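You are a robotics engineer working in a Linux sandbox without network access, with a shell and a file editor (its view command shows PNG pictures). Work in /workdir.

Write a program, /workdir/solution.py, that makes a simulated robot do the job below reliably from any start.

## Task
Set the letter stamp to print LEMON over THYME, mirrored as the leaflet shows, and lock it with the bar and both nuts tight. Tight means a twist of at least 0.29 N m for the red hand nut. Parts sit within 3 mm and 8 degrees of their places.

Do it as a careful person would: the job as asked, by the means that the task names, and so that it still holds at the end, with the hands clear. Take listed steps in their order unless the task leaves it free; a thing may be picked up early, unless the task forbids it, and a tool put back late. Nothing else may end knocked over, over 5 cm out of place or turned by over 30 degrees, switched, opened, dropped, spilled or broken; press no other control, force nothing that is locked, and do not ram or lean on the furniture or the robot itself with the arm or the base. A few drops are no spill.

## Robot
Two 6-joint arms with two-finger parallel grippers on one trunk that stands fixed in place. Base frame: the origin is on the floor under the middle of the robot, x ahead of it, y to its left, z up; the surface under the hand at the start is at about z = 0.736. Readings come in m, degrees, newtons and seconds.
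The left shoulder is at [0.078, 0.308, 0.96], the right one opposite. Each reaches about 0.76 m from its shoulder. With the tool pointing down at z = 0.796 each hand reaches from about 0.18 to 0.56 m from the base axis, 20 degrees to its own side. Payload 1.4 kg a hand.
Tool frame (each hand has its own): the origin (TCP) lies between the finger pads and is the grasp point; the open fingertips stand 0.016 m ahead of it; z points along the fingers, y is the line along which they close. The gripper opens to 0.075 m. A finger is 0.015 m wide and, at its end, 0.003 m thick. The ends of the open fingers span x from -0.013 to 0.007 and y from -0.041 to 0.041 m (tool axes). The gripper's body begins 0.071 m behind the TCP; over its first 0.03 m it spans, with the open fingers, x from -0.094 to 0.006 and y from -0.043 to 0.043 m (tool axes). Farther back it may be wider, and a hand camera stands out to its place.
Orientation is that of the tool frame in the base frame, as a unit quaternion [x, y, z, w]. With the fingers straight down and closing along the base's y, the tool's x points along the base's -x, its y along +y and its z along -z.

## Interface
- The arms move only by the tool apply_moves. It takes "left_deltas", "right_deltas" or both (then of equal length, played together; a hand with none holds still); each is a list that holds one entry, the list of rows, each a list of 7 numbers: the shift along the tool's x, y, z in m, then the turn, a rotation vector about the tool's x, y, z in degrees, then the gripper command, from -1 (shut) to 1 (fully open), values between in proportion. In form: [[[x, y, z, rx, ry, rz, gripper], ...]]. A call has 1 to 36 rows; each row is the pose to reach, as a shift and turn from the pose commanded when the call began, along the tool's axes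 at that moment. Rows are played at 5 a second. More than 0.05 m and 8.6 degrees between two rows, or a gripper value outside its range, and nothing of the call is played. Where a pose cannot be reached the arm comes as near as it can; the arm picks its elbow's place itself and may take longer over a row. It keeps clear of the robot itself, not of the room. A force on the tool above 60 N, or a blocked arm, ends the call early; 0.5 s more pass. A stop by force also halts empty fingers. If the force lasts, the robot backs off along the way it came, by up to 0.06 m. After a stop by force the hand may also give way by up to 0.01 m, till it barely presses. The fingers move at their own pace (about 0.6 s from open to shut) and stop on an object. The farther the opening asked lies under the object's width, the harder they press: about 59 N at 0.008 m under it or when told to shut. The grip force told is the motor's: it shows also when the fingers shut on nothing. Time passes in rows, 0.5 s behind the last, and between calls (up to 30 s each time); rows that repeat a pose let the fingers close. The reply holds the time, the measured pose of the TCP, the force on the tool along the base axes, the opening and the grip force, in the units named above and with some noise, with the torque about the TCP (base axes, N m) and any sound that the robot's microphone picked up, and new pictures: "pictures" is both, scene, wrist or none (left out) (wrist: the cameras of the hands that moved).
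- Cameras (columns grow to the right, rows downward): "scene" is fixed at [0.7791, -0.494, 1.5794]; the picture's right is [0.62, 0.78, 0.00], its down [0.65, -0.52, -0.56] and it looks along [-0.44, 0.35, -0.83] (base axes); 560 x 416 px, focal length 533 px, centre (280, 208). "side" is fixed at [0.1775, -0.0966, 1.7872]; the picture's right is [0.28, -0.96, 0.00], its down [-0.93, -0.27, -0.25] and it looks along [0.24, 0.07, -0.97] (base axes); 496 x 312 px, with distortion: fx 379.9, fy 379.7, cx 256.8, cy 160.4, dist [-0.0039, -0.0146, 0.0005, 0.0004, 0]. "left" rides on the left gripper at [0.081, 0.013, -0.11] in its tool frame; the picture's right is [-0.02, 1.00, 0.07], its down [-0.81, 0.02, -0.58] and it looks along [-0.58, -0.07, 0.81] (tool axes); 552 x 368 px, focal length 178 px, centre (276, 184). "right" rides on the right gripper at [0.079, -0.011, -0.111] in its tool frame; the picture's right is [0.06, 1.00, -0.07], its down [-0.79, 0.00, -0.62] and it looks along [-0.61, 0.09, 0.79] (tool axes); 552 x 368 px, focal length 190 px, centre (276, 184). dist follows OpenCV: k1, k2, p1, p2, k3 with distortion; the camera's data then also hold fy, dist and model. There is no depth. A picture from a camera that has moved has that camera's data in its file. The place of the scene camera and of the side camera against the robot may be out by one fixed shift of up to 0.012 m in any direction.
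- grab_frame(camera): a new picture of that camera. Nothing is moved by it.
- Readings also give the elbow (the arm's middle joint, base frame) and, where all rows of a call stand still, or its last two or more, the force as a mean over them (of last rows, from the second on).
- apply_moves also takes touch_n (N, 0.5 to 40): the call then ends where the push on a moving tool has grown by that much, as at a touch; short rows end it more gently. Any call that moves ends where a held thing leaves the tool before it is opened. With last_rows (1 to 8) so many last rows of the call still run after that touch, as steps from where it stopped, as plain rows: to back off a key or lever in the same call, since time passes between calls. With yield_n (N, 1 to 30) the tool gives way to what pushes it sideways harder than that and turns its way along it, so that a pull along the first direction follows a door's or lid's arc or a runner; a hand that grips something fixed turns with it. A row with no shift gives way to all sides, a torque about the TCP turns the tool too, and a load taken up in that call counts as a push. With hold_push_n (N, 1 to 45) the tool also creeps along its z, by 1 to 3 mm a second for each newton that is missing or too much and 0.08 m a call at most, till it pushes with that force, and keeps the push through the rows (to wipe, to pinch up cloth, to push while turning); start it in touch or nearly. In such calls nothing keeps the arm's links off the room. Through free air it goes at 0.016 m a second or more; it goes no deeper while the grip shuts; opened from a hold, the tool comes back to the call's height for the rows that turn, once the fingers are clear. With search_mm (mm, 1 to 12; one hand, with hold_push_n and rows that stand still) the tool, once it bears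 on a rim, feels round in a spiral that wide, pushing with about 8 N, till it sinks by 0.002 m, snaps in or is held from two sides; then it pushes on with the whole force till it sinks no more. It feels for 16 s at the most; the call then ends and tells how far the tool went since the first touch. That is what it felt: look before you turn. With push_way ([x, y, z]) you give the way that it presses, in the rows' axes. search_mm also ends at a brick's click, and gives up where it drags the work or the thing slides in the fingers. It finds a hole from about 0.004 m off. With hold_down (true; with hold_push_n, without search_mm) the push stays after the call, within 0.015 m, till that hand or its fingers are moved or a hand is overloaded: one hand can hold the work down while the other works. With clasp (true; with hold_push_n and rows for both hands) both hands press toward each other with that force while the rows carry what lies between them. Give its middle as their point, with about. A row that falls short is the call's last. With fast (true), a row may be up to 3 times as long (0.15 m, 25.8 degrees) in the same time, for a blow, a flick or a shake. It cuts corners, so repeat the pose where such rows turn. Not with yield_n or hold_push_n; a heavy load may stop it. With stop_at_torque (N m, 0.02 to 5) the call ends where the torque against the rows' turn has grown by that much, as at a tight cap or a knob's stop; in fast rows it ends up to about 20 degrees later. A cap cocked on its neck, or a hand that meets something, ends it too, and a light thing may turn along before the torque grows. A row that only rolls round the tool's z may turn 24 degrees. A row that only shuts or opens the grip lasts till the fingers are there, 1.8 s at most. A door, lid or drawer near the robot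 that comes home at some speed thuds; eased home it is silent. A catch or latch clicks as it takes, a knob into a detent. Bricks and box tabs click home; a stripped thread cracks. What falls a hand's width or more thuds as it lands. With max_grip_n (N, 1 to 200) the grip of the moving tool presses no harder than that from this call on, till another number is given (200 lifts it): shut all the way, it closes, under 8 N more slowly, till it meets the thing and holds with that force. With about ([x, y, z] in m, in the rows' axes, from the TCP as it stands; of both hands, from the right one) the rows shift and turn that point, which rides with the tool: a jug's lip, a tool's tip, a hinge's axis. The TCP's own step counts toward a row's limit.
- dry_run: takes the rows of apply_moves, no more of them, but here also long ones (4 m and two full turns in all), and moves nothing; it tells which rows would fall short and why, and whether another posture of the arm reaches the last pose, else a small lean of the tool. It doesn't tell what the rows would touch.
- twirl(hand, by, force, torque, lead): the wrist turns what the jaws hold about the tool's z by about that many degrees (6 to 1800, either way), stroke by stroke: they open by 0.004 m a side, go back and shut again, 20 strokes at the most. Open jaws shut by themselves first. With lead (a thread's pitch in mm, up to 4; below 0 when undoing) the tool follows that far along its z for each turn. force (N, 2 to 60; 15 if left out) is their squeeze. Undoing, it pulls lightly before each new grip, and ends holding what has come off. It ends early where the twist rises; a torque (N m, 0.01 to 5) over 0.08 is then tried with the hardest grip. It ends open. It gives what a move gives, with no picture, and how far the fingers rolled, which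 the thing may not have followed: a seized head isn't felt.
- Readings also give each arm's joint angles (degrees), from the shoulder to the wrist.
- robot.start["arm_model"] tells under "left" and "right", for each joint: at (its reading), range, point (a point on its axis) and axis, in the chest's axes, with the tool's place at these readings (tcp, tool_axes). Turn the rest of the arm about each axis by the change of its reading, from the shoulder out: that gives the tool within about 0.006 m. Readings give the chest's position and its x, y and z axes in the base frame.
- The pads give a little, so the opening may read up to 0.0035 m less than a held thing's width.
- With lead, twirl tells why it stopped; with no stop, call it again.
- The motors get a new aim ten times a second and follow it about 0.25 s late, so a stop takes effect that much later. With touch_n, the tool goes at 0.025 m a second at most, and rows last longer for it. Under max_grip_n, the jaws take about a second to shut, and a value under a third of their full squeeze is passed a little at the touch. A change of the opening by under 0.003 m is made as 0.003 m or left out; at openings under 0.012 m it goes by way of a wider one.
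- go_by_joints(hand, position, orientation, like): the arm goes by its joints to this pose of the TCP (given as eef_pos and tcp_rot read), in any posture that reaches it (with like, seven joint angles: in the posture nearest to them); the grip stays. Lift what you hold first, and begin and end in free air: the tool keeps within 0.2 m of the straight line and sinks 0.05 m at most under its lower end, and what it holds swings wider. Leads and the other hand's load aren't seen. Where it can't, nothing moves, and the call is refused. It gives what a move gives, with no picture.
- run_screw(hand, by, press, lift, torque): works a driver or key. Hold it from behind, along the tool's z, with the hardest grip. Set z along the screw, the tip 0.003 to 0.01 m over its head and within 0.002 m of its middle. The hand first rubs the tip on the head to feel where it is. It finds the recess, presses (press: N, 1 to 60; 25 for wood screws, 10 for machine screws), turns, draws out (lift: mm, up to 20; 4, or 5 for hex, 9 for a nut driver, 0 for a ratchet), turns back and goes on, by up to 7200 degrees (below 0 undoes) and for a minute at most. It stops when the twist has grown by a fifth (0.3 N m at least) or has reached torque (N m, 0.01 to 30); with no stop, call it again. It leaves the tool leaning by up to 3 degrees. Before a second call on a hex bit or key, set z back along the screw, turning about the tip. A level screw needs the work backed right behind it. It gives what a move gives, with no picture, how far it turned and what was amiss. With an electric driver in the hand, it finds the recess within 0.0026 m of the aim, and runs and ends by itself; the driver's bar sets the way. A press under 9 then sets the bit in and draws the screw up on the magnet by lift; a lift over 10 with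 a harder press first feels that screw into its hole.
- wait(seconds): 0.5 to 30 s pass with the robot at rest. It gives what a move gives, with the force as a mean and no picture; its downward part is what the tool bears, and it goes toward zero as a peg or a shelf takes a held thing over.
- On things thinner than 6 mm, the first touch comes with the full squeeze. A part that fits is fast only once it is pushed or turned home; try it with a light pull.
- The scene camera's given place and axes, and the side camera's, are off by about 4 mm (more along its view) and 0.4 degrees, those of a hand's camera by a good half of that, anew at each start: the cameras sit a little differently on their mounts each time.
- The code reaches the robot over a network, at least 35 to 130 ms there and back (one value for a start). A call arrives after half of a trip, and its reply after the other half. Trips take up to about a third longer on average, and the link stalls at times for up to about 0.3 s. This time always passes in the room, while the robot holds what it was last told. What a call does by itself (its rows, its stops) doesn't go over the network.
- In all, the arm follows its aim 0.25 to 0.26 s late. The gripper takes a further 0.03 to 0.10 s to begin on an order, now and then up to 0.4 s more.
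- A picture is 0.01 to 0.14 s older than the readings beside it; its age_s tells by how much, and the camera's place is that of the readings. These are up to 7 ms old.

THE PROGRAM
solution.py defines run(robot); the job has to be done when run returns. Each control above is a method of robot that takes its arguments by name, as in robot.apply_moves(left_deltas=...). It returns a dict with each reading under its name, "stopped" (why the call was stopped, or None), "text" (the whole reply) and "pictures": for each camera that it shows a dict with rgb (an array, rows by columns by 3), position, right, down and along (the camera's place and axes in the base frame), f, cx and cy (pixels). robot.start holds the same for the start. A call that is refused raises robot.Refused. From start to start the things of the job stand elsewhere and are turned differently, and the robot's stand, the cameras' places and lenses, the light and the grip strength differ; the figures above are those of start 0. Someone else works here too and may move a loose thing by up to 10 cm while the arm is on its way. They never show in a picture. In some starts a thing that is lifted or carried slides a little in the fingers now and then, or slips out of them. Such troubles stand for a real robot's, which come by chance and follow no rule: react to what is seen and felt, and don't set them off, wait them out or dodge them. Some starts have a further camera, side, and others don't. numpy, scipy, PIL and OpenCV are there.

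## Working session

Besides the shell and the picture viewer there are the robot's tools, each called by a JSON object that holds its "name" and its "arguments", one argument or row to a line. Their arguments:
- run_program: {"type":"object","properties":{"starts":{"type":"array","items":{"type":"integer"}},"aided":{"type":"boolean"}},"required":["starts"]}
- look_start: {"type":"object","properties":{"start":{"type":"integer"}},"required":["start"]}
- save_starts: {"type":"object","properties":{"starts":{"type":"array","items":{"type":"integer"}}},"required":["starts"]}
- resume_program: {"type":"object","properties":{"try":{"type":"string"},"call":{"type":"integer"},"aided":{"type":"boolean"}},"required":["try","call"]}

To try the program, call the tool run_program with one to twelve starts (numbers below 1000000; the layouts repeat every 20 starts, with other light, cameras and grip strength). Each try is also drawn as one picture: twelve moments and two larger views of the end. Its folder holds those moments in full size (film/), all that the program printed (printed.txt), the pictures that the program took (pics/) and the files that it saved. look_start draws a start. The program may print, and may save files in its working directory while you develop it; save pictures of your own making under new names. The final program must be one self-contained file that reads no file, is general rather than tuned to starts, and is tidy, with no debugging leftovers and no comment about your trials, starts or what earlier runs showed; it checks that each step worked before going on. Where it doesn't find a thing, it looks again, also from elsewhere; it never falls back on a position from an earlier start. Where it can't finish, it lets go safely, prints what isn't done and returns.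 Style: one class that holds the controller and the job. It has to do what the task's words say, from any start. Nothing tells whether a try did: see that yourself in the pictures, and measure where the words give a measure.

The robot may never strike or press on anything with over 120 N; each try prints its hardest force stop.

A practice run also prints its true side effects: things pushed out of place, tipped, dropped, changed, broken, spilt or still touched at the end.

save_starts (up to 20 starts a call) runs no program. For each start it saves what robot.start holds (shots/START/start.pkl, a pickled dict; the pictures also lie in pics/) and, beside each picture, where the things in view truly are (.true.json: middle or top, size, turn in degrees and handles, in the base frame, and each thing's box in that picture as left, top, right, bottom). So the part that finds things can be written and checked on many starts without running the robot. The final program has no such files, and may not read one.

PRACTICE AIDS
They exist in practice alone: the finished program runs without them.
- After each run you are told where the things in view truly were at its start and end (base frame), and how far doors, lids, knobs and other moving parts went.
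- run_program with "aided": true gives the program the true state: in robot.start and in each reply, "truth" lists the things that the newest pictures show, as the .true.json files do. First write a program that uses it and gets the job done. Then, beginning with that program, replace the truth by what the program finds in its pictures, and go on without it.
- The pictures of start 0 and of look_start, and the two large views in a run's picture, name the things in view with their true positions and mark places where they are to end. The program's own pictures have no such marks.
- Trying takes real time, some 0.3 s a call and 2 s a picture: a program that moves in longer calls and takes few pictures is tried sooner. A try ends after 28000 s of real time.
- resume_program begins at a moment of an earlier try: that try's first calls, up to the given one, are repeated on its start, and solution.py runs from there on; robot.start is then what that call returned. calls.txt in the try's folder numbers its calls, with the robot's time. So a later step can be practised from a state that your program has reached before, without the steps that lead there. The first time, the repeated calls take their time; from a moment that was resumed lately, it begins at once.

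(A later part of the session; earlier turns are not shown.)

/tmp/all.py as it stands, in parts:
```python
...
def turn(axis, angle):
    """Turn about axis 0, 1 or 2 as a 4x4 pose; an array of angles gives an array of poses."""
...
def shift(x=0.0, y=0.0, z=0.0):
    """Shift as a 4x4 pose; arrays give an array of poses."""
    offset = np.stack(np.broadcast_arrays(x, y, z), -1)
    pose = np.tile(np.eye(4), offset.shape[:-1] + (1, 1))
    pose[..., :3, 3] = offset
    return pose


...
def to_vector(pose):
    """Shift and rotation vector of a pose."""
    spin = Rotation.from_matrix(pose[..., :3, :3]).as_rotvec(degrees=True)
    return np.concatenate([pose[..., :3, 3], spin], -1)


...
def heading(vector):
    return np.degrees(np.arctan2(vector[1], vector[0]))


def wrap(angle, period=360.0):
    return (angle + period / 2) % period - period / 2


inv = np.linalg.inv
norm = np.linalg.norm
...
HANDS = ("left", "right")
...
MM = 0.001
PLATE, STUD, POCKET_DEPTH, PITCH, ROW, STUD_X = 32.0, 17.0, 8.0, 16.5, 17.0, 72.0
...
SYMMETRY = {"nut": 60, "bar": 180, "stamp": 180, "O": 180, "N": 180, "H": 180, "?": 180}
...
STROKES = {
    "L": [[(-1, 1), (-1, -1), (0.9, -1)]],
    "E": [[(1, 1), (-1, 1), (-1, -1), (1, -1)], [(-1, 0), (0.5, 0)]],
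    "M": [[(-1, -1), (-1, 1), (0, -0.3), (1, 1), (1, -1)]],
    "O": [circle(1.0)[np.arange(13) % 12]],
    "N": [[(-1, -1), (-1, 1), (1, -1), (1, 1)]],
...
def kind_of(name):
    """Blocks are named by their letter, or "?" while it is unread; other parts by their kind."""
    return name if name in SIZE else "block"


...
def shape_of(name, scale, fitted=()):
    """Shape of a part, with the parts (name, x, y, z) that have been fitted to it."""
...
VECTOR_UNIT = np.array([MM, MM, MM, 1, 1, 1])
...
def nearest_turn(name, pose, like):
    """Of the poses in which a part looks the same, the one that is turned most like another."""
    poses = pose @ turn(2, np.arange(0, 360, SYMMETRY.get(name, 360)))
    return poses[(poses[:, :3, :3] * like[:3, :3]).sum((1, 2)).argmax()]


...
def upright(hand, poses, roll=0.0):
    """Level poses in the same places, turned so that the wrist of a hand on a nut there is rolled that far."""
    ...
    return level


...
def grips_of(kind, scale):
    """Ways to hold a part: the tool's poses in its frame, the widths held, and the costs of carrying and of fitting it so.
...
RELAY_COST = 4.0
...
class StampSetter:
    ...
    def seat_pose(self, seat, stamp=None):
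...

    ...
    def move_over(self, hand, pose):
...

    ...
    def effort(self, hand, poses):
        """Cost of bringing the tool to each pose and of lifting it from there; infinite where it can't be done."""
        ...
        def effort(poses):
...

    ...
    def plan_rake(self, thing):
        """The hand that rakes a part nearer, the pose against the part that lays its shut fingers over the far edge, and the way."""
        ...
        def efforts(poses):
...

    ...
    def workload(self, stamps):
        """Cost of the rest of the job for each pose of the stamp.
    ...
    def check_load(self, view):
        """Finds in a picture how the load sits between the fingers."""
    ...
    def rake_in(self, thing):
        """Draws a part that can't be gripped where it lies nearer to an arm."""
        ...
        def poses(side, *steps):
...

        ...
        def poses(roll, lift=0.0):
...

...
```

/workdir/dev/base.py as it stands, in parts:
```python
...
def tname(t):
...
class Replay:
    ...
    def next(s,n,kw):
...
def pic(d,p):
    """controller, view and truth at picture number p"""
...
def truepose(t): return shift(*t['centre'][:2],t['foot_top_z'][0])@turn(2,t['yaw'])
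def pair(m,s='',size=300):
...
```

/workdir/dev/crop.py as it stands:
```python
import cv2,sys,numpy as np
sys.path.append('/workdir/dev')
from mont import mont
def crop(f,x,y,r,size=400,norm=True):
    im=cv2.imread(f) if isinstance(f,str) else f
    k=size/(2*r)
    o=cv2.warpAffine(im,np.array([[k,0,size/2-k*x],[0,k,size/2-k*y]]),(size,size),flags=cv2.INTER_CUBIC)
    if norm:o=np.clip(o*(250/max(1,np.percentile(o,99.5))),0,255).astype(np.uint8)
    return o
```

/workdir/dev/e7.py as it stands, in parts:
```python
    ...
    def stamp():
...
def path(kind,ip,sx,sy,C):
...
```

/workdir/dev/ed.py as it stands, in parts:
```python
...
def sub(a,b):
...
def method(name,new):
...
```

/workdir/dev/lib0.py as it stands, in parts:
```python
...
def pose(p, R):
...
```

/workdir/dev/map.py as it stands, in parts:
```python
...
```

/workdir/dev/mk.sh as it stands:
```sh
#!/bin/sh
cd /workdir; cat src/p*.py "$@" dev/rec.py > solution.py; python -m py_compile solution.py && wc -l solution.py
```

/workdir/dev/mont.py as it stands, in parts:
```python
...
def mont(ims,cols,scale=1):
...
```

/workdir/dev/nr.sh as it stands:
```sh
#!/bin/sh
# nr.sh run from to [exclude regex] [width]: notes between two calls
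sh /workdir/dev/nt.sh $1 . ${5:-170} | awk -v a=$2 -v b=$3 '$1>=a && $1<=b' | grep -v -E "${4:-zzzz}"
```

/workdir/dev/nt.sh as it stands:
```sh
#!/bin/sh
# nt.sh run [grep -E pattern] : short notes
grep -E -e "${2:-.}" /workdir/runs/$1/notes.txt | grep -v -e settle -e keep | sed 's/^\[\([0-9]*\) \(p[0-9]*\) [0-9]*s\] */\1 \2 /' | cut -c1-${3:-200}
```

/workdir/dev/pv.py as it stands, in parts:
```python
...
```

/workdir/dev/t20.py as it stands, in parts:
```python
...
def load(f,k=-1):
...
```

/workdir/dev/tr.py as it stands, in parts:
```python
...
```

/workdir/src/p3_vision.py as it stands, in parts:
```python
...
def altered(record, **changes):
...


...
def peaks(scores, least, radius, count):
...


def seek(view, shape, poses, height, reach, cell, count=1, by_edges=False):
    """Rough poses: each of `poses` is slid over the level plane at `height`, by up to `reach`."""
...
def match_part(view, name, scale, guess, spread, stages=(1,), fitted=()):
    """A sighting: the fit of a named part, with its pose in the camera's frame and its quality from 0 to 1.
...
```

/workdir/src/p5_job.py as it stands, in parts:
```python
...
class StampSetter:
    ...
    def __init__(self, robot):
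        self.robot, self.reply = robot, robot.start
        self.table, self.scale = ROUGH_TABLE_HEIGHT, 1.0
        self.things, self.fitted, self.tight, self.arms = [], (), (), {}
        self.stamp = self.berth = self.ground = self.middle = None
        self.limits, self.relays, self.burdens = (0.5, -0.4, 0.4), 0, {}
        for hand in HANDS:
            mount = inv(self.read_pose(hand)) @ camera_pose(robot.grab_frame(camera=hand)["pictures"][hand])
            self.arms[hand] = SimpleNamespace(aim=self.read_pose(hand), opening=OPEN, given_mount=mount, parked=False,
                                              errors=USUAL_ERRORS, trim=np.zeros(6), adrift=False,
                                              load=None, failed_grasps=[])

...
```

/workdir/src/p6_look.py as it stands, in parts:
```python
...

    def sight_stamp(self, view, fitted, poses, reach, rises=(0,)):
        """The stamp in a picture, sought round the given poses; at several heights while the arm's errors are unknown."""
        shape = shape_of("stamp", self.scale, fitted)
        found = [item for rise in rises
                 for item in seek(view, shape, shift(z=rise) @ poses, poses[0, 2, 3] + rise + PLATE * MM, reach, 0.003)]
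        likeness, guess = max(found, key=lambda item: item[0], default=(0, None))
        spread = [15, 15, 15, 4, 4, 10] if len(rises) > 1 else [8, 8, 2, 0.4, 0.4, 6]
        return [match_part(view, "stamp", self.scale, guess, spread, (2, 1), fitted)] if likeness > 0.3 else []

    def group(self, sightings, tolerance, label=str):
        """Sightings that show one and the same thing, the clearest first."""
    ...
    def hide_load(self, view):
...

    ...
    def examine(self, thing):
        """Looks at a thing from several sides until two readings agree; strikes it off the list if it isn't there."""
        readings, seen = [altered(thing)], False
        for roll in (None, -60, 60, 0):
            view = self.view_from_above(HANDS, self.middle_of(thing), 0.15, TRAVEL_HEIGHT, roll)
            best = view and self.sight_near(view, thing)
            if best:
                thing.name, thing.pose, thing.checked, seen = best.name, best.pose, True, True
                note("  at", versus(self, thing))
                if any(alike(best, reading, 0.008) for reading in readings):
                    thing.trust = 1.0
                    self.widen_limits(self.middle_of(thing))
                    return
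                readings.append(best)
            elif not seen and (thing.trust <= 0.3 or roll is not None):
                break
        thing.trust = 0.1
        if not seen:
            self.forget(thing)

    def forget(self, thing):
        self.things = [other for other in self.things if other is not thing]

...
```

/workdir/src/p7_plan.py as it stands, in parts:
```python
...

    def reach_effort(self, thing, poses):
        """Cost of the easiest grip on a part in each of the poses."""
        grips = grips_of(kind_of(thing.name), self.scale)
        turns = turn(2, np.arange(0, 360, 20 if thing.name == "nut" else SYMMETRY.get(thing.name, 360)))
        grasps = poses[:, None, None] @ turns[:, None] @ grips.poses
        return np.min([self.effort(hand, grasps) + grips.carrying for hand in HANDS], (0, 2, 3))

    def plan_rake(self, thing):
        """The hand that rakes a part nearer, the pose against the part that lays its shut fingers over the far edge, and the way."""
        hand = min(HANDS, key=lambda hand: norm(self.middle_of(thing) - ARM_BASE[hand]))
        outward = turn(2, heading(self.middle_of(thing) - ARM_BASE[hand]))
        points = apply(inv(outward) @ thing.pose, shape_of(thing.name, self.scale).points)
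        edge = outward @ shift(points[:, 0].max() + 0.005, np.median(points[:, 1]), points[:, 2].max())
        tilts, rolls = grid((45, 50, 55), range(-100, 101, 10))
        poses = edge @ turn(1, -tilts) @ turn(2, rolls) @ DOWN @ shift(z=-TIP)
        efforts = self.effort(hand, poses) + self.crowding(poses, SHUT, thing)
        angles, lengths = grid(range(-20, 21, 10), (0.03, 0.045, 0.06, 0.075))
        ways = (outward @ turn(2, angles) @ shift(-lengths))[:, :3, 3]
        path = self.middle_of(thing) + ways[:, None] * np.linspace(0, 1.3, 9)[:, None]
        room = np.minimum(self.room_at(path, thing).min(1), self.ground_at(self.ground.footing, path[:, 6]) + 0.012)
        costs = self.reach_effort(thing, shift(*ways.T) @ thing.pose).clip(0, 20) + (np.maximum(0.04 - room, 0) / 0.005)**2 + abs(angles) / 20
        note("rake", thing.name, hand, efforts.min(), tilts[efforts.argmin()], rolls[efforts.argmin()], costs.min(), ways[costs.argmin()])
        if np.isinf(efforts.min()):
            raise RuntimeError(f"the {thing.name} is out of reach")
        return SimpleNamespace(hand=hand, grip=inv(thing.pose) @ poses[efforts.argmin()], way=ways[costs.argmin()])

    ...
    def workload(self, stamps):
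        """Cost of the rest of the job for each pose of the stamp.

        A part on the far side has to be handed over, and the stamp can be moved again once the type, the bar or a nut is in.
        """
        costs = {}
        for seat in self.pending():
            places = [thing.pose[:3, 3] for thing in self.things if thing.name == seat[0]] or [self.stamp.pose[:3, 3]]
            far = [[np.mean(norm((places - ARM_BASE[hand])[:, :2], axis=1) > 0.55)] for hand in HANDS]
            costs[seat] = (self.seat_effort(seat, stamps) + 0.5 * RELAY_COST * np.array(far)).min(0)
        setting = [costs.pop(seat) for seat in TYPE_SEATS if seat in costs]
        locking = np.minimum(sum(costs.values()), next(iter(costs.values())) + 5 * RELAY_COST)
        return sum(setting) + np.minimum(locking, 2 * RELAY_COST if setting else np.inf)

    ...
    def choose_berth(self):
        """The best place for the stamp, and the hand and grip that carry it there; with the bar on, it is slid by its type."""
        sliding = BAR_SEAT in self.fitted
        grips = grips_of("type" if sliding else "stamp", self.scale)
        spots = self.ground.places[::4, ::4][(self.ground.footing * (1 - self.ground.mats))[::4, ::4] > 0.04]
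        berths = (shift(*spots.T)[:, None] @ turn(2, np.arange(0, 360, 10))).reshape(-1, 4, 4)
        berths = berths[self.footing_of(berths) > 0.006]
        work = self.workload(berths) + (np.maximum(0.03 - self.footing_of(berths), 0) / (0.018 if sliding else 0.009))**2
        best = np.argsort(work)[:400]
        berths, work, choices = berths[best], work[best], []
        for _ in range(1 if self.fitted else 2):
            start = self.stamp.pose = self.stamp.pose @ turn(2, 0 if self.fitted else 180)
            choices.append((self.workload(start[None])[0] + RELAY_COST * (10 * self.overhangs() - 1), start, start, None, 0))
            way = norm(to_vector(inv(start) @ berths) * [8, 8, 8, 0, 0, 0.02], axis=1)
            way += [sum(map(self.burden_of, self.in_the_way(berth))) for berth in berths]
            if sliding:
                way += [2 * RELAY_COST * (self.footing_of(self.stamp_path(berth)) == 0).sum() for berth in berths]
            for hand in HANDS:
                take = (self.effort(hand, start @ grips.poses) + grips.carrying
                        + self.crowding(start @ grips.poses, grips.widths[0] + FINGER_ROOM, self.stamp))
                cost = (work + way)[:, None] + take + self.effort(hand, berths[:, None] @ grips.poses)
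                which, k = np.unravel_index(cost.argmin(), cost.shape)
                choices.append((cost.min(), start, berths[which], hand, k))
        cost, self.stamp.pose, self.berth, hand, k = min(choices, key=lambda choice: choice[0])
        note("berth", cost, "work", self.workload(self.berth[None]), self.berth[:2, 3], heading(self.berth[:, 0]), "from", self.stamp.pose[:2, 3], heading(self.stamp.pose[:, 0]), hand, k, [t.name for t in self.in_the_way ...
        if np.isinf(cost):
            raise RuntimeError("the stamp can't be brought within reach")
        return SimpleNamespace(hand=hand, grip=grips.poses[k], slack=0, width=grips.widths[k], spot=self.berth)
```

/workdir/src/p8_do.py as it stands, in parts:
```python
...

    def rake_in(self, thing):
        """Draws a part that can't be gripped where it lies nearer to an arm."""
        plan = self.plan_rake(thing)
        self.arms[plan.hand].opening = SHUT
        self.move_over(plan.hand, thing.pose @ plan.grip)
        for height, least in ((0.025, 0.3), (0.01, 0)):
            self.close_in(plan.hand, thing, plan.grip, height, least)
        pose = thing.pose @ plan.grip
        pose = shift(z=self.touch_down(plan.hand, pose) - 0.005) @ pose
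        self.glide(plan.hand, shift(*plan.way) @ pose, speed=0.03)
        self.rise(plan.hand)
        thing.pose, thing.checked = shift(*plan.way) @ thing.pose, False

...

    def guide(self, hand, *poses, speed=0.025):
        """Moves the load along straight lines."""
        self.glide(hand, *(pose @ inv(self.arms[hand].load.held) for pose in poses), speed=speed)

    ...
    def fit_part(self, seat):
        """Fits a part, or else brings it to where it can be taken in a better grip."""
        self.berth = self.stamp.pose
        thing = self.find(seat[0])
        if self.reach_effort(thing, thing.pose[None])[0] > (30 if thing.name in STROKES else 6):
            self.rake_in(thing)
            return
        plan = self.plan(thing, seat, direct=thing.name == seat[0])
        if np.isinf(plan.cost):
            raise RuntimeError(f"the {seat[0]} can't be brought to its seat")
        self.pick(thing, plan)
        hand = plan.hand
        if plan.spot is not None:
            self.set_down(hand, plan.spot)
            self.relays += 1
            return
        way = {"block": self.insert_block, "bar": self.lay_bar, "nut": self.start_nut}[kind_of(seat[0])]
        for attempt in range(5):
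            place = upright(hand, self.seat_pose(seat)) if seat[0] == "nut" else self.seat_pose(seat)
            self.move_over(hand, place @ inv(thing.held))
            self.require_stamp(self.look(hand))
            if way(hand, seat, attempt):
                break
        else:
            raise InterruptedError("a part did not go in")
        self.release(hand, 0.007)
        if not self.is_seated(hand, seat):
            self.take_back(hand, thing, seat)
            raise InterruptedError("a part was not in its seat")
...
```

```bash
cd /workdir && sh dev/nr.sh 044_start106 560 790 'touch|confirm|near|at \(' 130 | grep -A12 'plan bar' | tail -13; grep -n "^def fit" -A75 src/p3_vision.py | cut -d- -f2-; python dev/pv.py 044_start106 f 226 227
```

```text
681 p173 plan bar right cost 1.85 take 1.3 grip 59 slack 0 tilt 13.91 direct
695 p176 grip 16.4 16.97 51.8 [0.06 0 0.19]
697 p177 load 0.97 [0.27 1.1 0.22 -0.01 0.3 -0.47] 0 0.98
699 p178 load 0.89 [-0.18 0.08 0.01 -0.04 0.08 -0.05] 0 0.93
699 p178 stamp [0.59 0.59] 0.53 [-0.96 1 1.9 -0.24 0.77 -0.02]
701 p179 stamp [0.58] 0.52 [3.1 0.88 2.2 -0.12 0.96 -0.09]
706 p180 stamp [0.3] 0.52 [-0.27 0.9 2.6 0.05 -0.09 0.38]
711 p181 tap [-1.4 0] -1.46 [3 -0.55 33.2] true [9.1, -1.2, 32.4] yaw -180 tilt 12[(110.0, 0)][]
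713 p182 stamp [0.28] 0.53 [-1.2 1.2 2.3 -0.07 -0.3 0.4]
718 p183 tap [-2 0.54] -0.85 [1 2 33.3] true [8.9, 1.0, 32.4] yaw 179 tilt 13[(110.0, 0)][]
720 p184 stamp [0.29] 0.52 [-2 2.5 2.4 0.33 -0.01 0.49]
725 p185 tap [-1.3 -1.1] -0.54 [2 -0.82 32.9] true [10.1, -1.5, 32.4] yaw -180 tilt 12[(110.0, 0)][]
727 p186 stamp [0.29] 0.52 [-3.1 1.4 1.6 0.19 0.15 0.5]
158:def fit(view, shape, guess, spread, stages=(1,), steps=7):
    """Moves a shape until its rendering matches the picture, which is first shrunk by each factor of `stages`.

    `spread` is how far the guess may be off, in mm and degrees along the axes of the view's frame. The result
    holds the pose, the share of the local contrast that it explains, and how firmly the picture fixes the pose.
    """
    result = SimpleNamespace(pose=guess, score=0.0, firmness=np.zeros((6, 6)), seen=0.0, detail=0.0, outline=0.0, strokes=0.0, tint=np.zeros(2))
    prior, moved = np.diag(np.append(1 / np.square(spread), [0, 0])), np.zeros(8)
    for factor in stages:
        small, softness = shrink(view, factor), 0.9
        for _ in range(steps * factor):
            match = compare(small, shape, result.pose, softness)
            if match is None:
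                result.score = 0.0
                break
            misfit = (match.error**2).mean(1)
            weight = np.repeat(1 / (1 + misfit / (8 * misfit.mean() + 1e-9)), 3) / (30 * misfit.mean() + 1e-4)
            normal = match.slopes.T @ (match.slopes * weight[:, None]) + np.diag([0] * 6 + [10, 10])
            step = np.linalg.solve(normal + prior, match.slopes.T @ (match.error.ravel() * weight) - prior @ moved)
            moved += step
            softness = np.clip(softness + 2 * step[7], 0.45, 1.6)
            result.pose = (shift(*guess[:3, 3]) @ from_vector(moved[:6] * [MM, MM, MM, 1, 1, 1])
                           @ shift(*-guess[:3, 3]) @ guess)
            unexplained = match.error.ravel() - match.slopes[:, 6:] @ step[6:].clip(-0.25, 0.25)
            result.score = max(0.0, 1 - (unexplained**2).sum() / ((match.contrast**2).sum() + 1e-9))
            result.firmness = normal[:6, :6] - normal[:6, 6:] @ inv(normal[6:, 6:]) @ normal[6:, :6]
            result.seen, result.detail, result.tint = match.seen, match.detail, match.tint
            result.outline, result.strokes = match.outline, match.strokes
            result.debug = compare.debug  #dev
            if step[:6] @ result.firmness @ step[:6] < 0.1 / factor:
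                break
    return result


def sample(view, places):
    """A picture's colours and mask at a table of points."""
    pixels = project(view.lens, apply(inv(view.pose), places)).astype(np.float32)
    light = cv2.remap(view.light, pixels, None, cv2.INTER_LINEAR, borderMode=cv2.BORDER_REPLICATE)
    return light + 0.002, cv2.remap(view.clear, pixels, None, cv2.INTER_NEAREST) > 0


def plan_view(view, centre, reach, cell):
    """The picture laid on the level plane through `centre`: colours, mask and the place of each cell."""
    steps = np.arange(-round(reach / cell), round(reach / cell) + 1) * cell
    places = np.dstack(np.meshgrid(steps, -steps) + (np.zeros((len(steps),) * 2),)) + centre
    return *sample(view, places), places


def plan_sketch(shape, pose, centre, eye, count, cell, ground=0.9):
    """What plan_view would show of a shape on a plain ground, seen from `eye`."""
    offset = (eye - centre) / cell
    lens = np.array([[offset[2], 0, count + offset[0]], [0, offset[2], count - offset[1]], [0, 0, 1]])
    size = (2 * count + 1,) * 2
    faces = render(shape, inv(shift(*eye) @ turn(0, 180)) @ pose, lens, size, 4)
    colours = np.vstack([(ground,) * 3, shape.colours[shape.shade]]).astype(np.float32)
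    return blur(cv2.resize(colours.take(faces, 0), size, interpolation=cv2.INTER_AREA), 0.9)


def peaks(scores, least, radius, count):
    rows, columns = np.nonzero((scores > least) & (scores == cv2.dilate(scores, disc(radius))))
    return sorted(zip(rows, columns), key=lambda at: -scores[at])[:count]


def seek(view, shape, poses, height, reach, cell, count=1, by_edges=False):
    """Rough poses: each of `poses` is slid over the level plane at `height`, by up to `reach`."""
    def tones(light, clear):
        tone = np.log(light) @ np.float32([[0, 1, 0], [0.6, -1, -1], [0, 0, 1]])
        return (tone - masked_blur(tone, clear, 4.0)) * clear[..., None]

    centre = np.array([*poses[:, :2, 3].mean(0), height])
    half = int(norm(carry_points(poses, shape.points)[..., :2] - centre[:2], axis=2).max() / cell) + 7
    light, clear, places = plan_view(view, centre, reach + half * cell, cell)
    image, scores = edge_field(np.log(light), FAINT_EDGE) * clear[..., None] if by_edges else tones(light, clear), []
    for pose in poses:
        sketch = plan_sketch(shape, pose, centre, view.pose[:3, 3], half, cell, 4.0 if by_edges else 0.9)
        if by_edges:
```

View /workdir/dev/a.png

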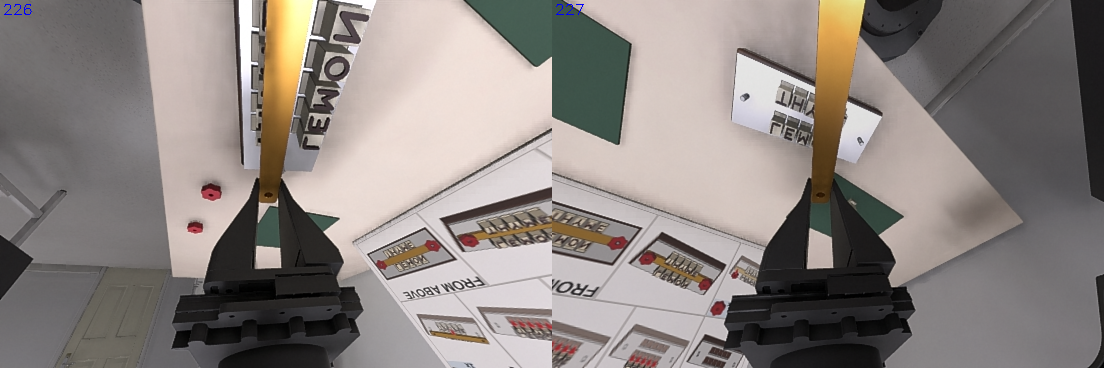

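```bash
cd /workdir && sed -n '/^def compare/,/^def fit/p' src/p3_vision.py | head -n -3; sed -n '/^def match_part/,/^def /p' src/p3_vision.py | head -n -3; cat > dev/t74.py <<'E'
exec(open('/workdir/dev/base.py').read())
d=sys.argv[1];ims=[]
for p in map(int,sys.argv[2:]):
    L=pickle.load(open(f'/workdir/runs/{d}/log.pkl','rb'));k=[k for k,l in enumerate(L) if l[2]['pictures']][p]
    J,v,T=pic(d,p);t=[t for t in T if tname(t)=='stamp'][0];g=grips_of('bar',J.scale)
    J.arms[v.hand].load=SimpleNamespace(name='bar',held=inv(g.poses[59]),width=g.widths[59]);J.check_load(v);J.hide_load(v)
    G=nearest_turn('stamp',truepose(t),J.stamp.pose);G[2,3]=J.table
    ms=[match_part(v,'stamp',J.scale,G@shift(dx,dy),[8,8,2,.4,.4,4],(2,1),J.fitted) for dx in (-0.008,0,0.008) for dy in (-0.004,0,0.004)]
    m=max(ms,key=lambda m:m.quality);print(p,[round(m.quality,2) for m in ms],m.score,m.outline,m.strokes,to_vector(inv(G)@m.pose)/VECTOR_UNIT);ims.append(pair(m,str(p),280))
cv2.imwrite('/workdir/dev/a.png',mont(ims,2))
E
python dev/t74.py 044_start106 179 180 218 226 | grep -v load | sed 's/np.float64//g'
```

```text
def compare(view, shape, pose, softness):
    """Renders a shape at a pose and compares it with the picture; None where too little of it is in view.

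    The background is carried in from around the shape, and each shade gets the colour that suits the picture
    best. `slopes` tells how the rendering changes as the shape moves, bright areas bleed and edges soften.
    """
    pose = inv(view.pose) @ pose
    points = apply(pose, shape.points)
    corners = project(view.lens, points)
    low = np.maximum(corners.min(0).astype(int) - 8, 0)
    high = np.minimum(corners.max(0).astype(int) + 9, view.clear.shape[::-1])
    if (high - low).min() < 14 or points[:, 2].min() < 0.006:
        return None
    size, window = tuple((high - low).tolist()), np.s_[low[1]:high[1], low[0]:high[0]]
    light, clear, lens = view.light[window], view.clear[window] > 0, view.lens.copy()
    lens[:2, 2] -= low
    fine = 7 if size[0] * size[1] < 10000 else 5
    faces = render(shape, pose, lens, size, fine)
    shades = np.append(0, shape.shade + 1).astype(np.uint8).take(faces)
    cover = np.dstack([cv2.resize(cv2.inRange(shades, k, k), size, interpolation=cv2.INTER_AREA)
                       for k in range(len(shape.colours) + 1)])
    near = cv2.dilate((cover[..., 0] < 200).astype(np.uint8), disc(2)) > 0
    used = near & clear
    if used.sum() < 40:
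        return None

    cover = blur(cover.astype(np.float32) / 255, softness**0.5)
    behind = fill_in(light, clear & ~near, 1.5)
    gain = 1 / (np.maximum(masked_blur(light, clear, 3.0).mean(2, keepdims=True), 0.3 * light[used].mean()) + 0.003)
    known, largest = cover[..., :1] * behind, 1 + cover[..., 1:].sum((0, 1)).argmax()
    pure = cv2.erode(((cover[..., largest] > 0.9) & clear).astype(np.uint8), disc(1)) > 0
    if pure.sum() > 150:
        known = known + cover[..., [largest]] * (fill_in(light, pure, 3.0) - light[pure].mean(0))
    share, rest = (cover[..., 1:] * gain)[used], ((light - known) * gain)[used]
    ridge = 0.01 * gain.mean()**2
    colours = np.linalg.solve(share.T @ share + ridge * np.eye(share.shape[1]), share.T @ rest + ridge * light[used].mean(0))
    dark = shape.colours.max(1) < 0.3
    body = np.average(colours[~dark], 0, share.sum(0)[~dark] + 1e-6).clip(0.001)
    colours[dark] = np.minimum(colours[dark], 0.35 * body.max())
    model = known + cover[..., 1:] @ np.maximum(colours, 0).astype(np.float32)
    error, contrast = (((image - masked_blur(image, used, 2.0)) * gain)[used] for image in (light - model, light - behind))

    face = faces[fine // 2::fine, fine // 2::fine].astype(int) - 1
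    rays = np.dstack([*np.meshgrid(*map(np.arange, size)), np.ones(face.shape)]) @ inv(lens).T
    facing = np.minimum((rays * (shape.normals @ pose[:3, :3].T)[face]).sum(2), -1e-6)
    depth = np.where(face >= 0, (shape.offsets - shape.normals @ inv(pose)[:3, 3])[face] / facing, np.inf)
    depth = cv2.erode(depth.clip(points[:, 2].min(), points[:, 2].max()), disc(2))[used][:, None, None]
    rays = rays[used][:, None]
    across, down = ((cv2.Scharr(model, -1, *way, scale=1 / 32) * gain)[used] for way in ((1, 0), (0, 1)))
    push = np.dstack([-across, -down, across * rays[..., 0] + down * rays[..., 1]]) * lens[0, 0] / depth
    twist = np.cross(rays * depth - pose[:3, 3], push)
    slopes = np.dstack([push @ view.pose[:3, :3].T * MM, np.radians(twist @ view.pose[:3, :3].T),
                        np.hypot(across, down), (cv2.Laplacian(model, -1) * gain)[used]])
    marks = used & (cover[..., 1:][..., dark].sum(2) > 0.05) & (cover[..., 0] < 0.15)
    detail = correlation(light[marks].sum(1), model[marks].sum(1))
    compare.debug = (light, model, used)  #dev
    return SimpleNamespace(error=error, contrast=contrast, slopes=slopes.reshape(-1, 8), seen=used.sum() / near.sum(),
                           detail=detail, tint=np.log(body[::2] / body[1]), outline=edge_support(light, cover[..., 0], clear),
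                           strokes=edge_support(light, cover[..., 1:][..., dark].sum(2), clear))
def match_part(view, name, scale, guess, spread, stages=(1,), fitted=()):
    """A sighting: the fit of a named part, with its pose in the camera's frame and its quality from 0 to 1.

    The bar gleams unevenly, so it is fitted by its hue alone; in the hand's shadow, the stamp is judged by its edges.
    """
    shape = shape_of(name, scale, fitted)
    if name == "bar":
        hues = altered(view, light=0.5 * (view.light + 1e-4) / (view.light.max(2, keepdims=True) + 1e-4))
        pose = align_ends(view, fit(hues, shape, guess, spread, (4, 2, 1), 3).pose, scale)
        match = fit(hues, shape, pose, [0.01] * 6, (2,))
    else:
        match = fit(view, shape, guess, spread, stages)
    least, most = TINT[kind_of(name)]
    quality = match.score * (match.detail if name in STROKES else 0.9) * ((match.tint > least) & (match.tint < most)).all()
    if name == "stamp":
        quality = max(quality, 0.7 * min(match.outline, match.strokes) * (match.seen > 0.4))
    return altered(match, name=name, view=view, scale=scale, local=inv(view.pose) @ match.pose, quality=quality)
179 [(0.24), (0.58), (0.58), (0.35), (0.38), (0.58), (0.33), (0.35), (0.31)] 0.6451186518259633 0.7706203460693359 0.8477346897125244 [-4.65 -0.24  2.17 -0.1   0.91 -0.12]
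180 [(0.33), (0.5), (0.5), (0.17), (0.27), (0.27), (0.15), (0.32), (0.32)] 0.557217871151809 0.6825053691864014 0.8203228116035461 [-7.93  0.49  3.57  0.02  1.43  0.33]
218 [(0.61), (0.61), (0.6), (0.35), (0.24), (0.32), (0.08), (0.39), (0.28)] 0.671122946141071 0.8755077719688416 0.8832919001579285 [-8.96 -0.94  2.85 -1.1   1.19 -0.12]
226 [(0.3), (0.66), (0.66), (0.28), (0.27), (0.27), (0.38), (0.38), (0.38)] 0.73720978411534 0.8135249614715576 0.8637482523918152 [-9.95 -0.58  3.5  -0.22  1.01 -0.16]
```

View /workdir/dev/a.png

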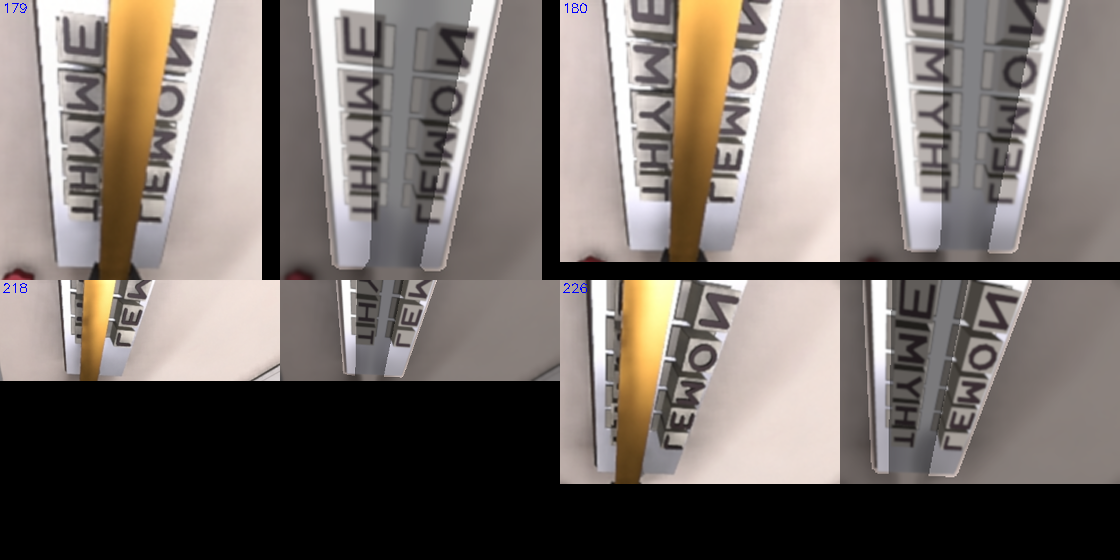

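```bash
cd /workdir; sed -n '/^def seek/,/^def /p' src/p3_vision.py | head -n -3 | tail -n +12; cat > dev/t75.py <<'E'
# collects stamp views with the bar in hand
exec(open('/workdir/dev/base.py').read())
import re
QUIET=True
out=[]
for d in ['044_start106']+sorted(os.path.basename(x) for x in glob.glob('/workdir/runs/04[23]*')):
    N=open(f'/workdir/runs/{d}/notes.txt').read().split('\n');on=False;P=[]
    for l in N:
        if ' plan ' in l: on='plan bar' in l and 'direct' in l;gi=int(re.search(r'grip (\d+)',l)[1])
        if 'lower' in l or 'SETB' in l: on=False
        if on and '  stamp [' in l: P.append((int(re.search(r' p(\d+)',l)[1]),gi))
    P=[x for x in P if x[0] in (178,180,218,226)] if d[:3]=='044' else P[0:3:2]
    for p,gi in P:
        J,v,T=pic(d,p);t=[t for t in T if tname(t)=='stamp'][0];g=grips_of('bar',J.scale)
        J.arms[v.hand].load=SimpleNamespace(name='bar',held=inv(g.poses[gi]),width=g.widths[gi]);J.check_load(v);J.hide_load(v)
        G=nearest_turn('stamp',truepose(t),J.stamp.pose);G[2,3]=J.table
        if d[:3]!='044': G[:2,3]=J.stamp.pose[:2,3]
        ms=[match_part(v,'stamp',J.scale,G@shift(dx,0),[8,8,2,.4,.4,4],(2,1),J.fitted) for dx in (-0.008,0,0.008)]+J.sight_stamp(v,J.fitted,G[None],0.03)
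        m=max(ms,key=lambda m:m.quality);print(d[-3:],p,'%.2f'%m.quality,len(ms),(to_vector(inv(G)@m.pose)/VECTOR_UNIT)[2:5].round(1),end='; ')
        out.append((d,p,altered(v,light=v.light.astype(np.float16)),J.scale,J.table,J.fitted,m.pose,m.quality))
pickle.dump(out,open('/workdir/dev/barviews.pk','wb'))
E
python dev/t75.py
```

```text
        sketch = plan_sketch(shape, pose, centre, view.pose[:3, 3], half, cell, 4.0 if by_edges else 0.9)
        if by_edges:
            pattern = edge_field(np.log(sketch))
            scores.append(cv2.matchTemplate(image, pattern, cv2.TM_CCORR) / (norm(pattern, axis=2).sum() + 1e-6))
        else:
            pattern = tones(sketch, np.ones(sketch.shape[:2], bool))
            covered = cv2.dilate((abs(sketch - 0.9).max(2) > 0.05).astype(np.float32), disc(4))
            energy = cv2.matchTemplate((image**2).sum(2) + 0.02, covered, cv2.TM_CCORR)
            scores.append(cv2.matchTemplate(image, pattern, cv2.TM_CCORR) / np.sqrt(energy) / (norm(pattern) + 1e-6))
    best, scores = np.argmax(scores, 0), np.max(scores, 0)
    return [(scores[at], shift(*places[half:, half:][at] - centre) @ poses[best[at]]) for at in peaks(scores, 0.25, 5, count)]


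def inking(light):
def seek_letters(view, centre, reach, scale):
    """For each spot round `centre` (on the table) that looks like an upright block, its likeliest letters and poses."""
    rise = np.array([0, 0, (STEM + 1) * scale * MM])
    light, clear, places = plan_view(view, centre + rise, reach + 0.01, scale * MM)
    grey = inking(light)
    sight = places - view.pose[:3, 3]
    steep = norm(sight[..., :2], axis=2) < -1.6 * sight[..., 2]
    inside = cv2.erode(clear.astype(np.uint8), disc(8), borderValue=0) > 0
    rows, columns = np.nonzero((blur(grey, 3.0) > 0.035) & steep & inside)
    windows = np.lib.stride_tricks.sliding_window_view(grey, (17, 17))[rows - 8, columns - 8][:, disc(8) > 0]
    windows = windows - windows.mean(1, keepdims=True)
    keys, patterns = letter_patterns()
    match = (windows / (norm(windows, axis=1, keepdims=True) + 1e-6)) @ patterns.T
    scores, index = np.zeros(grey.shape, np.float32), np.zeros(grey.shape, int)
    scores[rows, columns], index[rows, columns] = match.max(1), np.arange(len(rows))
    spots = []
    for row, column in peaks(scores, 0.6, 6, 25):
        around = np.s_[row - 3:row + 4, column - 3:column + 4]
        local = match[index[around].ravel()] * (scores[around].reshape(-1, 1) > 0)
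        by_turn = local.max(0).reshape(len(STROKES), -1)
        by_turn = (by_turn * (by_turn >= ndimage.maximum_filter1d(by_turn, 5, mode="wrap"))).ravel()
        spots.append([(keys[k][0], shift(*places[around].reshape(-1, 3)[local[:, k].argmax()] - rise) @ turn(2, keys[k][1]))
                      for k in np.argsort(-by_turn)[:4] if by_turn[k] > by_turn.max() - 0.15])
    return spots
106 178 0.59 4 [ 1.9 -0.2  0.8]; 106 180 0.50 3 [3.6 0.  1.4]; 106 218 0.61 3 [ 2.8 -1.1  1.2]; 106 226 0.66 3 [ 3.5 -0.2  1. ]; 105 187 0.69 4 [ 1.1 -0.4  0.2]; 105 189 0.71 4 [ 0.9 -0.3  0.2]; 109 158 0.56 3 [-1.3  0.1  0.2]; 109 160 0.60 3 [ 1.4 -0.2  0.6]; 114 169 0.68 4 [-0.3 -0.6  0.2]; 114 171 0.71 4 [-0.1 -0.6  0.2]; 118 150 0.68 4 [-0.5  0.3 -0.5]; 118 152 0.43 3 [ 2.8 -0.1 -0.4]; 119 143 0.63 4 [ 0.4  1.  -0.1]; 119 145 0.51 4 [1.4 0.6 0.1]; 100 166 0.73 4 [-0.2 -0.5  0.5]; 100 168 0.67 4 [ 0.3 -0.8  0.2]; 101 161 0.66 4 [ 1.3 -0.8  0.8]; 101 163 0.54 4 [ 0.9 -0.9  0.3]; 102 160 0.63 4 [-1.2 -0.1 -0.5]; 102 162 0.56 4 [ 1.   0.1 -0.6]; 103 159 0.57 4 [-0.9  0.5 -0.1]; 103 161 0.49 3 [1.3 1.  0.2]; 104 159 0.57 4 [ 0.8  0.9 -0.5]; 104 161 0.55 4 [1.1 1.3 0.2]; 106 191 0.56 4 [ 1.2 -0.3  0.1]; 106 193 0.49 3 [ 2.7 -0.1  0.7]; 107 183 0.59 4 [ 1.3  0.3 -0. ]; 107 185 0.59 4 [ 3.  -0.4  0.3]; 113 299 0.60 4 [ 1.9  0.3 -0. ]; 113 301 0.58 4 [ 1.   0.2 -0. ]; 211 160 0.71 4 [-0.3 -0.6  0.2]; 211 162 0.65 4 [-0.2 -0.8  0.4]; 214 174 0.68 4 [-0.9  0.8 -0.5]; 214 176 0.58 4 [ 1.8  0.6 -0.6]; 216 171 0.67 4 [-0.1  0.3  0.3]; 216 173 0.64 4 [1.2 0.3 0.1]; 217 182 0.57 4 [0.2 0.7 0.8]; 217 184 0.50 4 [2.5 0.8 1.1]; 
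```

```bash
cd /workdir && cat > dev/t76.py <<'E'
exec(open('/workdir/dev/base.py').read())
QUIET=True
import inspect
D=pickle.load(open('/workdir/dev/barviews.pk','rb'))
src=open('/workdir/src/p3_vision.py').read();src=src[src.index('def seek('):];src=src[:src.index('\n\n\n')]
masked=src.replace("np.sqrt(energy) / (norm(pattern) + 1e-6))","np.sqrt(energy * shown + 1e-6))").replace("            scores.append(cv2.matchTemplate(image, pattern, cv2.TM_CCORR) / np.sqrt","            shown = cv2.matchTemplate(np.float32(0.2 + 0.8 * clear), (pattern**2).sum(2), cv2.TM_CCORR)\n            scores.append(cv2.matchTemplate(image, pattern, cv2.TM_CCORR) / np.sqrt")
rng=np.random.default_rng(0);PERT=rng.normal(size=(len(D),3,3))*[0.007,0.004,2]
for name,s,cell,h in (('now',src,0.003,PLATE),('masked',masked,0.003,PLATE),('masked2',masked,0.002,PLATE),('m3 h42',masked,0.003,42),('m2 h42',masked,0.002,42),('m2 h50',masked,0.002,50)):
    exec(s.replace('peaks(scores, 0.25','peaks(scores, 0.05'));R=[];t0=time.process_time()
    for (d,p,v,scale,table,fitted,pose,q),per in zip(D,PERT):
        v=altered(v,light=v.light.astype(np.float32))
        for x,y,a in per:
            g=shift(*pose[:2,3],table)@turn(2,heading(pose[:,0])+a)@shift(x,y)
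            f=seek(v,shape_of('stamp',scale,fitted),g@turn(2,[-5,0,5]),table+h*MM,0.03,cell)
            R.append((f[0][0],norm((f[0][1]-pose)[:2,3])*1000) if f else (0,99))
    R=np.array(R);print(name,'likeness pct',np.percentile(R[:,0],[0,5,25,50]),'err',np.percentile(R[:,1],[50,90,95,100]),'ok',np.mean((R[:,0]>0.3)&(R[:,1]<5)).round(2),'t %.2f'%((time.process_time()-t0)/len(R)))
E
python dev/t76.py
```

```text
now likeness pct [0.17 0.24 0.3  0.33] err [1.75 3.75 4.2  6.59] ok 0.75 t 0.01
masked likeness pct [0.24 0.33 0.4  0.44] err [1.71 3.59 4.14 6.59] ok 0.96 t 0.02
masked2 likeness pct [0.32 0.36 0.45 0.48] err [1.53 3.41 3.95 5.25] ok 0.98 t 0.03
m3 h42 likeness pct [0.23 0.33 0.37 0.43] err [1.49 2.72 3.21 4.22] ok 0.97 t 0.02
m2 h42 likeness pct [0.31 0.37 0.44 0.48] err [1.17 2.53 2.95 4.58] ok 1.0 t 0.03
m2 h50 likeness pct [0.29 0.37 0.43 0.48] err [1.15 2.18 2.52 3.88] ok 0.98 t 0.03
```

```bash
cd /workdir && cat > /tmp/e7.py <<'E'
exec(open('/workdir/dev/ed.py').read())
sub("def seek(view, shape, poses, height, reach, cell, count=1, by_edges=False):","def seek(view, shape, poses, height, reach, cell, count=1, by_edges=False, least=0.25):")
sub("for at in peaks(scores, 0.25, 5, count)]","for at in peaks(scores, least, 5, count)]")
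method('sight_stamp','''
    def sight_stamp(self, view, fitted, poses, reach, rises=(0,)):
        """The stamp in a picture, sought round the given poses; at several heights while the arm's errors are unknown."""
        shape, top = shape_of("stamp", self.scale, fitted), poses[0, 2, 3] + (PLATE + len(fitted)) * MM
        cell, least = (0.002, 0.15) if reach < 0.05 else (0.003, 0.3)
        found = [item for rise in rises for item in seek(view, shape, shift(z=rise) @ poses, top + rise, reach, cell, least=least)]
        spread = [15, 15, 15, 4, 4, 10] if len(rises) > 1 else [8, 8, 2, 0.4, 0.4, 6]
        return [match_part(view, "stamp", self.scale, guess, spread, (2, 1), fitted)
                for _, guess in sorted(found, key=lambda item: item[0])[-1:]]
''')
method('reach_effort','''
    def reach_effort(self, thing, poses):
        """Cost of the easiest grip on a part in each of the poses."""
        grips, period = grips_of(kind_of(thing.name), self.scale), SYMMETRY.get(thing.name, 360)
        angles = np.arange(0, 360, 10 if thing.name == "nut" else period)[:, None]
        grasps = poses[:, None, None] @ turn(2, angles) @ grips.poses
        return np.min([self.effort(hand, grasps) + grips.carrying + (wrap(angles, period) / 7)**2 for hand in HANDS], (0, 2, 3))
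''')
sub('''        if np.isinf(efforts.min()):
            raise RuntimeError(f"the {thing.name} is out of reach")
        return SimpleNamespace(hand=hand, grip=inv(thing.pose) @ poses[efforts.argmin()], way=ways[costs.argmin()])''','''        return SimpleNamespace(hand=hand, grip=inv(thing.pose) @ poses[efforts.argmin()], way=ways[costs.argmin()], cost=efforts.min())''')
sub('''    def rake_in(self, thing):
        """Draws a part that can't be gripped where it lies nearer to an arm."""
        plan = self.plan_rake(thing)
''','''    def rake_in(self, thing, plan):
        """Draws a part that can't be gripped where it lies nearer to an arm."""
''')
sub('''        if self.reach_effort(thing, thing.pose[None])[0] > (30 if thing.name in STROKES else 6):
            self.rake_in(thing)
            return
''','''        reach = self.reach_effort(thing, thing.pose[None])[0]
        if reach > (30 if thing.name in STROKES else 5) and (plan := self.plan_rake(thing)).cost < 2 * reach:
            self.rake_in(thing, plan)
            return
        if np.isinf(reach):
            raise RuntimeError(f"the {seat[0]} is out of reach")
''')
sub('''        for attempt in range(5):
            place = upright(hand, self.seat_pose(seat)) if seat[0] == "nut" else self.seat_pose(seat)
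            self.move_over(hand, place @ inv(thing.held))
''','''        self.arms[hand].failures.append(self.seating(hand, seat))
        for attempt in range(5):
            self.move_over(hand, self.seating(hand, seat))
''')
sub('''        self.forget(thing)
        self.fitted, self.relays''','''        self.forget(thing)
        self.arms[hand].failures.pop()
        self.fitted, self.relays''')
sub('''    def guide(self, hand, *poses, speed=0.025):''','''    def seating(self, hand, seat):
        """The tool's pose in which the load is in its seat."""
        place = self.seat_pose(seat)
        return (upright(hand, place) if seat[0] == "nut" else place) @ inv(self.arms[hand].load.held)

    def guide(self, hand, *poses, speed=0.025):''')
sub("next(iter(costs.values())) + 5 * RELAY_COST","next(iter(costs.values())) + 3 * RELAY_COST")
sub("work = self.workload(berths) + (np","work = self.workload(shift(0.008) @ berths) + (np")
E
python /tmp/e7.py; sed -i 's/failed_grasps/failures/' src/*.py; sh dev/mk.sh; sh dev/nr.sh 044_start217 1005 1024 'zzz' 130; python dev/tr.py 044_start217 stamp 308 340 | tr '\n' ' '; sh dev/nt.sh 044_start217 'FITTED|near' 30 | awk '{if ($3=="near") n++; else {printf "%s %s(n%d) ",$1,$4,n; n=0}}'
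```

```text
2196 solution.py
1005 p315 stamp [0.54 0.55 0.55] 1 [0.81 -1.9 2.6 0.04 -0.43 0.03]
1005 p315 berth 7.35 work [3.8] [0.46 -0.02] 90 from [0.47 -0.03] 88.91 right 6 []
1009 p317 stamp [0.54 0.54 0.54] 1 [0.14 0.71 2 0.2 -0.43 0.01]
1011 p318 stamp [0.52 0.52 0.52] 0.99 [1.2 0.2 2.4 0.28 -0.56 0.1]
1015 p318 touch -0.58 pressed 4.42 [7.7 5.9 8.7]
1017 p318 grip 48.5 49.25 56.1 [-0.17 0 -0.11]
1024 p319 stamp [0.53 0.53 0.53] 1 [-1.8 -1.1 2.8 -0.09 -0.49 -0.98]
1024 p319 berth 7.36 work [3.8] [0.46 -0.02] 90 from [0.47 -0.03] 88.88 right 6 []
308 stamp[515,-237,775] -98/0 311 stamp[464,-32,775] -92/0 315 stamp[465,-27,775] -91/0 319 stamp[465,-26,775] -91/0 323 stamp[463,-26,775] -91/0 327 stamp[464,-25,775] -91/0 331 stamp[464,-24,775] -91/0 335 stamp[465,-24,775] -91/0 339 stamp[464,-15,775] -91/0 235 [L(n4) 269 [E(n1) 338 [M(n1) 369 [O(n0) 405 [N(n0) 443 [T(n1) 500 [H(n1) 557 [Y(n1) 590 [M(n2) 889 [E(n65) 966 [bar(n0) 
```

```bash
cd /workdir; sh dev/nr.sh 044_start217 590 889 'near \? 0.02 \[\]|stamp \[|touch|load' 130 | head -30; sh dev/nt.sh 044_start217 'things' 700; sed -n '/^def sight(/,/^def /p' src/p3_vision.py | head -n -3; python dev/map.py 044_start217 591
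```

```text
590 p159 FITTED [M -16.5 -17 24] true [1.0, 0.5, -0.8] yaw 1 tilt 0
592 p160 near R 0.02 [[R 0.76]]
592 p160 at (4,4,-1;-0)
595 p161 near R 0.02 [[R 0.7]]
595 p161 at (6,11,-1;-0)
597 p162 near Y 0.02 [[A 0.9]]
597 p162 at (1,1,-1;1)
599 p163 near A 0.02 [[A 0.85]]
599 p163 at (1,3,-1;0)
632 p177 near ? 0.02 [[? 0.64]]
632 p177 at (FALSE)
731 p224 near A 0.02 [[A 0.88]]
731 p224 at (6,3,-1;0)
733 p225 near R 0.02 [[R 0.65]]
733 p225 at (2,2,-1;-0)
848 p280 near E 0.02 [[E 0.65]]
848 p280 at (2,2,-1;1)
848 p280 plan E right cost 0.38 take 0.03 grip 14 slack 0 tilt 10 direct
850 p281 confirm E [0.63 0.64] 0.74 0.87 1 [0.09 0.83 -0.01 -0 -0 0.15]
852 p282 confirm E [0.72 0.65] 0.79 0.91 1 [-0.91 1.1 -0.01 -0 -0 0.43]
857 p283 confirm E [0.69 0.69] 0.8 0.86 1 [1.4 -0.36 -0 0 -0 -0.23]
859 p283 grip 15.6 16.28 56.6 [0.82 0 1.2]
872 p286 insert 1 8.94 [0.33 -4.1 6.2 -0.99 0.04 -0.31] [-6 -0.3 11.6] attempt 0
883 p288 insert 1 1.1 [-1.8 1.8 -0.08 0.04 0.22 -0.44] [-10.2 0.2 1.3] attempt 1
889 p289 FITTED [E -33 -17 24] true [0.3, -0.3, -0.8] yaw 0 tilt 0
889 p289 berth 16.12 work [20.1] [0.51 -0.23] 82.04 from [0.51 -0.23] 82.04 None 0 []
889 p289 plan bar right cost 10.69 take 2.3 grip 56 slack 0 tilt 9.68 [0.44 -0.11]
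65 p34 things stamp:3.03(3,6,-10;1) bar:2.52(3,1,1;1) O:2.32(1,3,-1;0) T:2.05(3,1,-0;0) Y:1.85(4,1,1;0) E:1.55(5,4,-5;1) nut:1.31(2,5,2;0) M:0.92(3,1,4;1) L:0.83(1,1,1;1) N:0.78(3,4,-3;0) nut:0.61(2,3,2;1) R:0.38(10,16,-6;1) H:0.34(6,7,-5;-0) Y:0.22(!A 3,4,-0;-179) M:0.14(-0,-0,0;179) ?:0.00(!E 7,6,-1;-17) ?:0.00(!H -8,-10,-5;-44) 44
def sight(view, kind, centre, reach, scale, doubt=0.1):
    """All upright blocks, lying blocks ("?"), nuts or bars that a picture shows within `reach` of a point under them.

    `doubt` is how many degrees the camera's tilt may be off.
    """
    def guesses(poses, height, cell, count):
        found = seek(view, shape_of(kind, scale), poses, centre[2] + height * scale * MM, reach, cell, count, kind == "?")
        return [[(kind, pose)] for likeness, pose in found if likeness > 0.45]

    def judged(name, pose):
        match = match_part(view, name, scale, pose, (6, 6, 2 * doubt, doubt, doubt, 10))
        edges = match.strokes * max(match.outline, 0)**0.5 / 0.45 if name in STROKES else match.outline / 0.6
        return altered(match, quality=match.quality * np.clip(edges, 0, 1)**2)

    if kind == "block":
        spots = seek_letters(view, centre, reach, scale)
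    elif kind == "?":
        spots = [spot for poses in lying_poses(centre, scale) for spot in guesses(poses, SIZE["block"][0], 0.0012, 8)]
    else:
        step, cell = (15, 0.0015) if kind == "nut" else (5, 0.003)
        spots = guesses(shift(*centre) @ turn(2, np.arange(0, SYMMETRY[kind], step)), SIZE[kind][2], cell, 4)
    sightings = []
    for likeliest, *others in spots:
        matches = [judged(*likeliest)]
        matches += [judged(*other) for other in others if matches[0].score > 0.3]
        sightings.append(max(matches, key=lambda match: match.quality))
    return [sighting for sighting in sightings if sighting.quality > (0.35 if kind == "block" else 0.5)]
```

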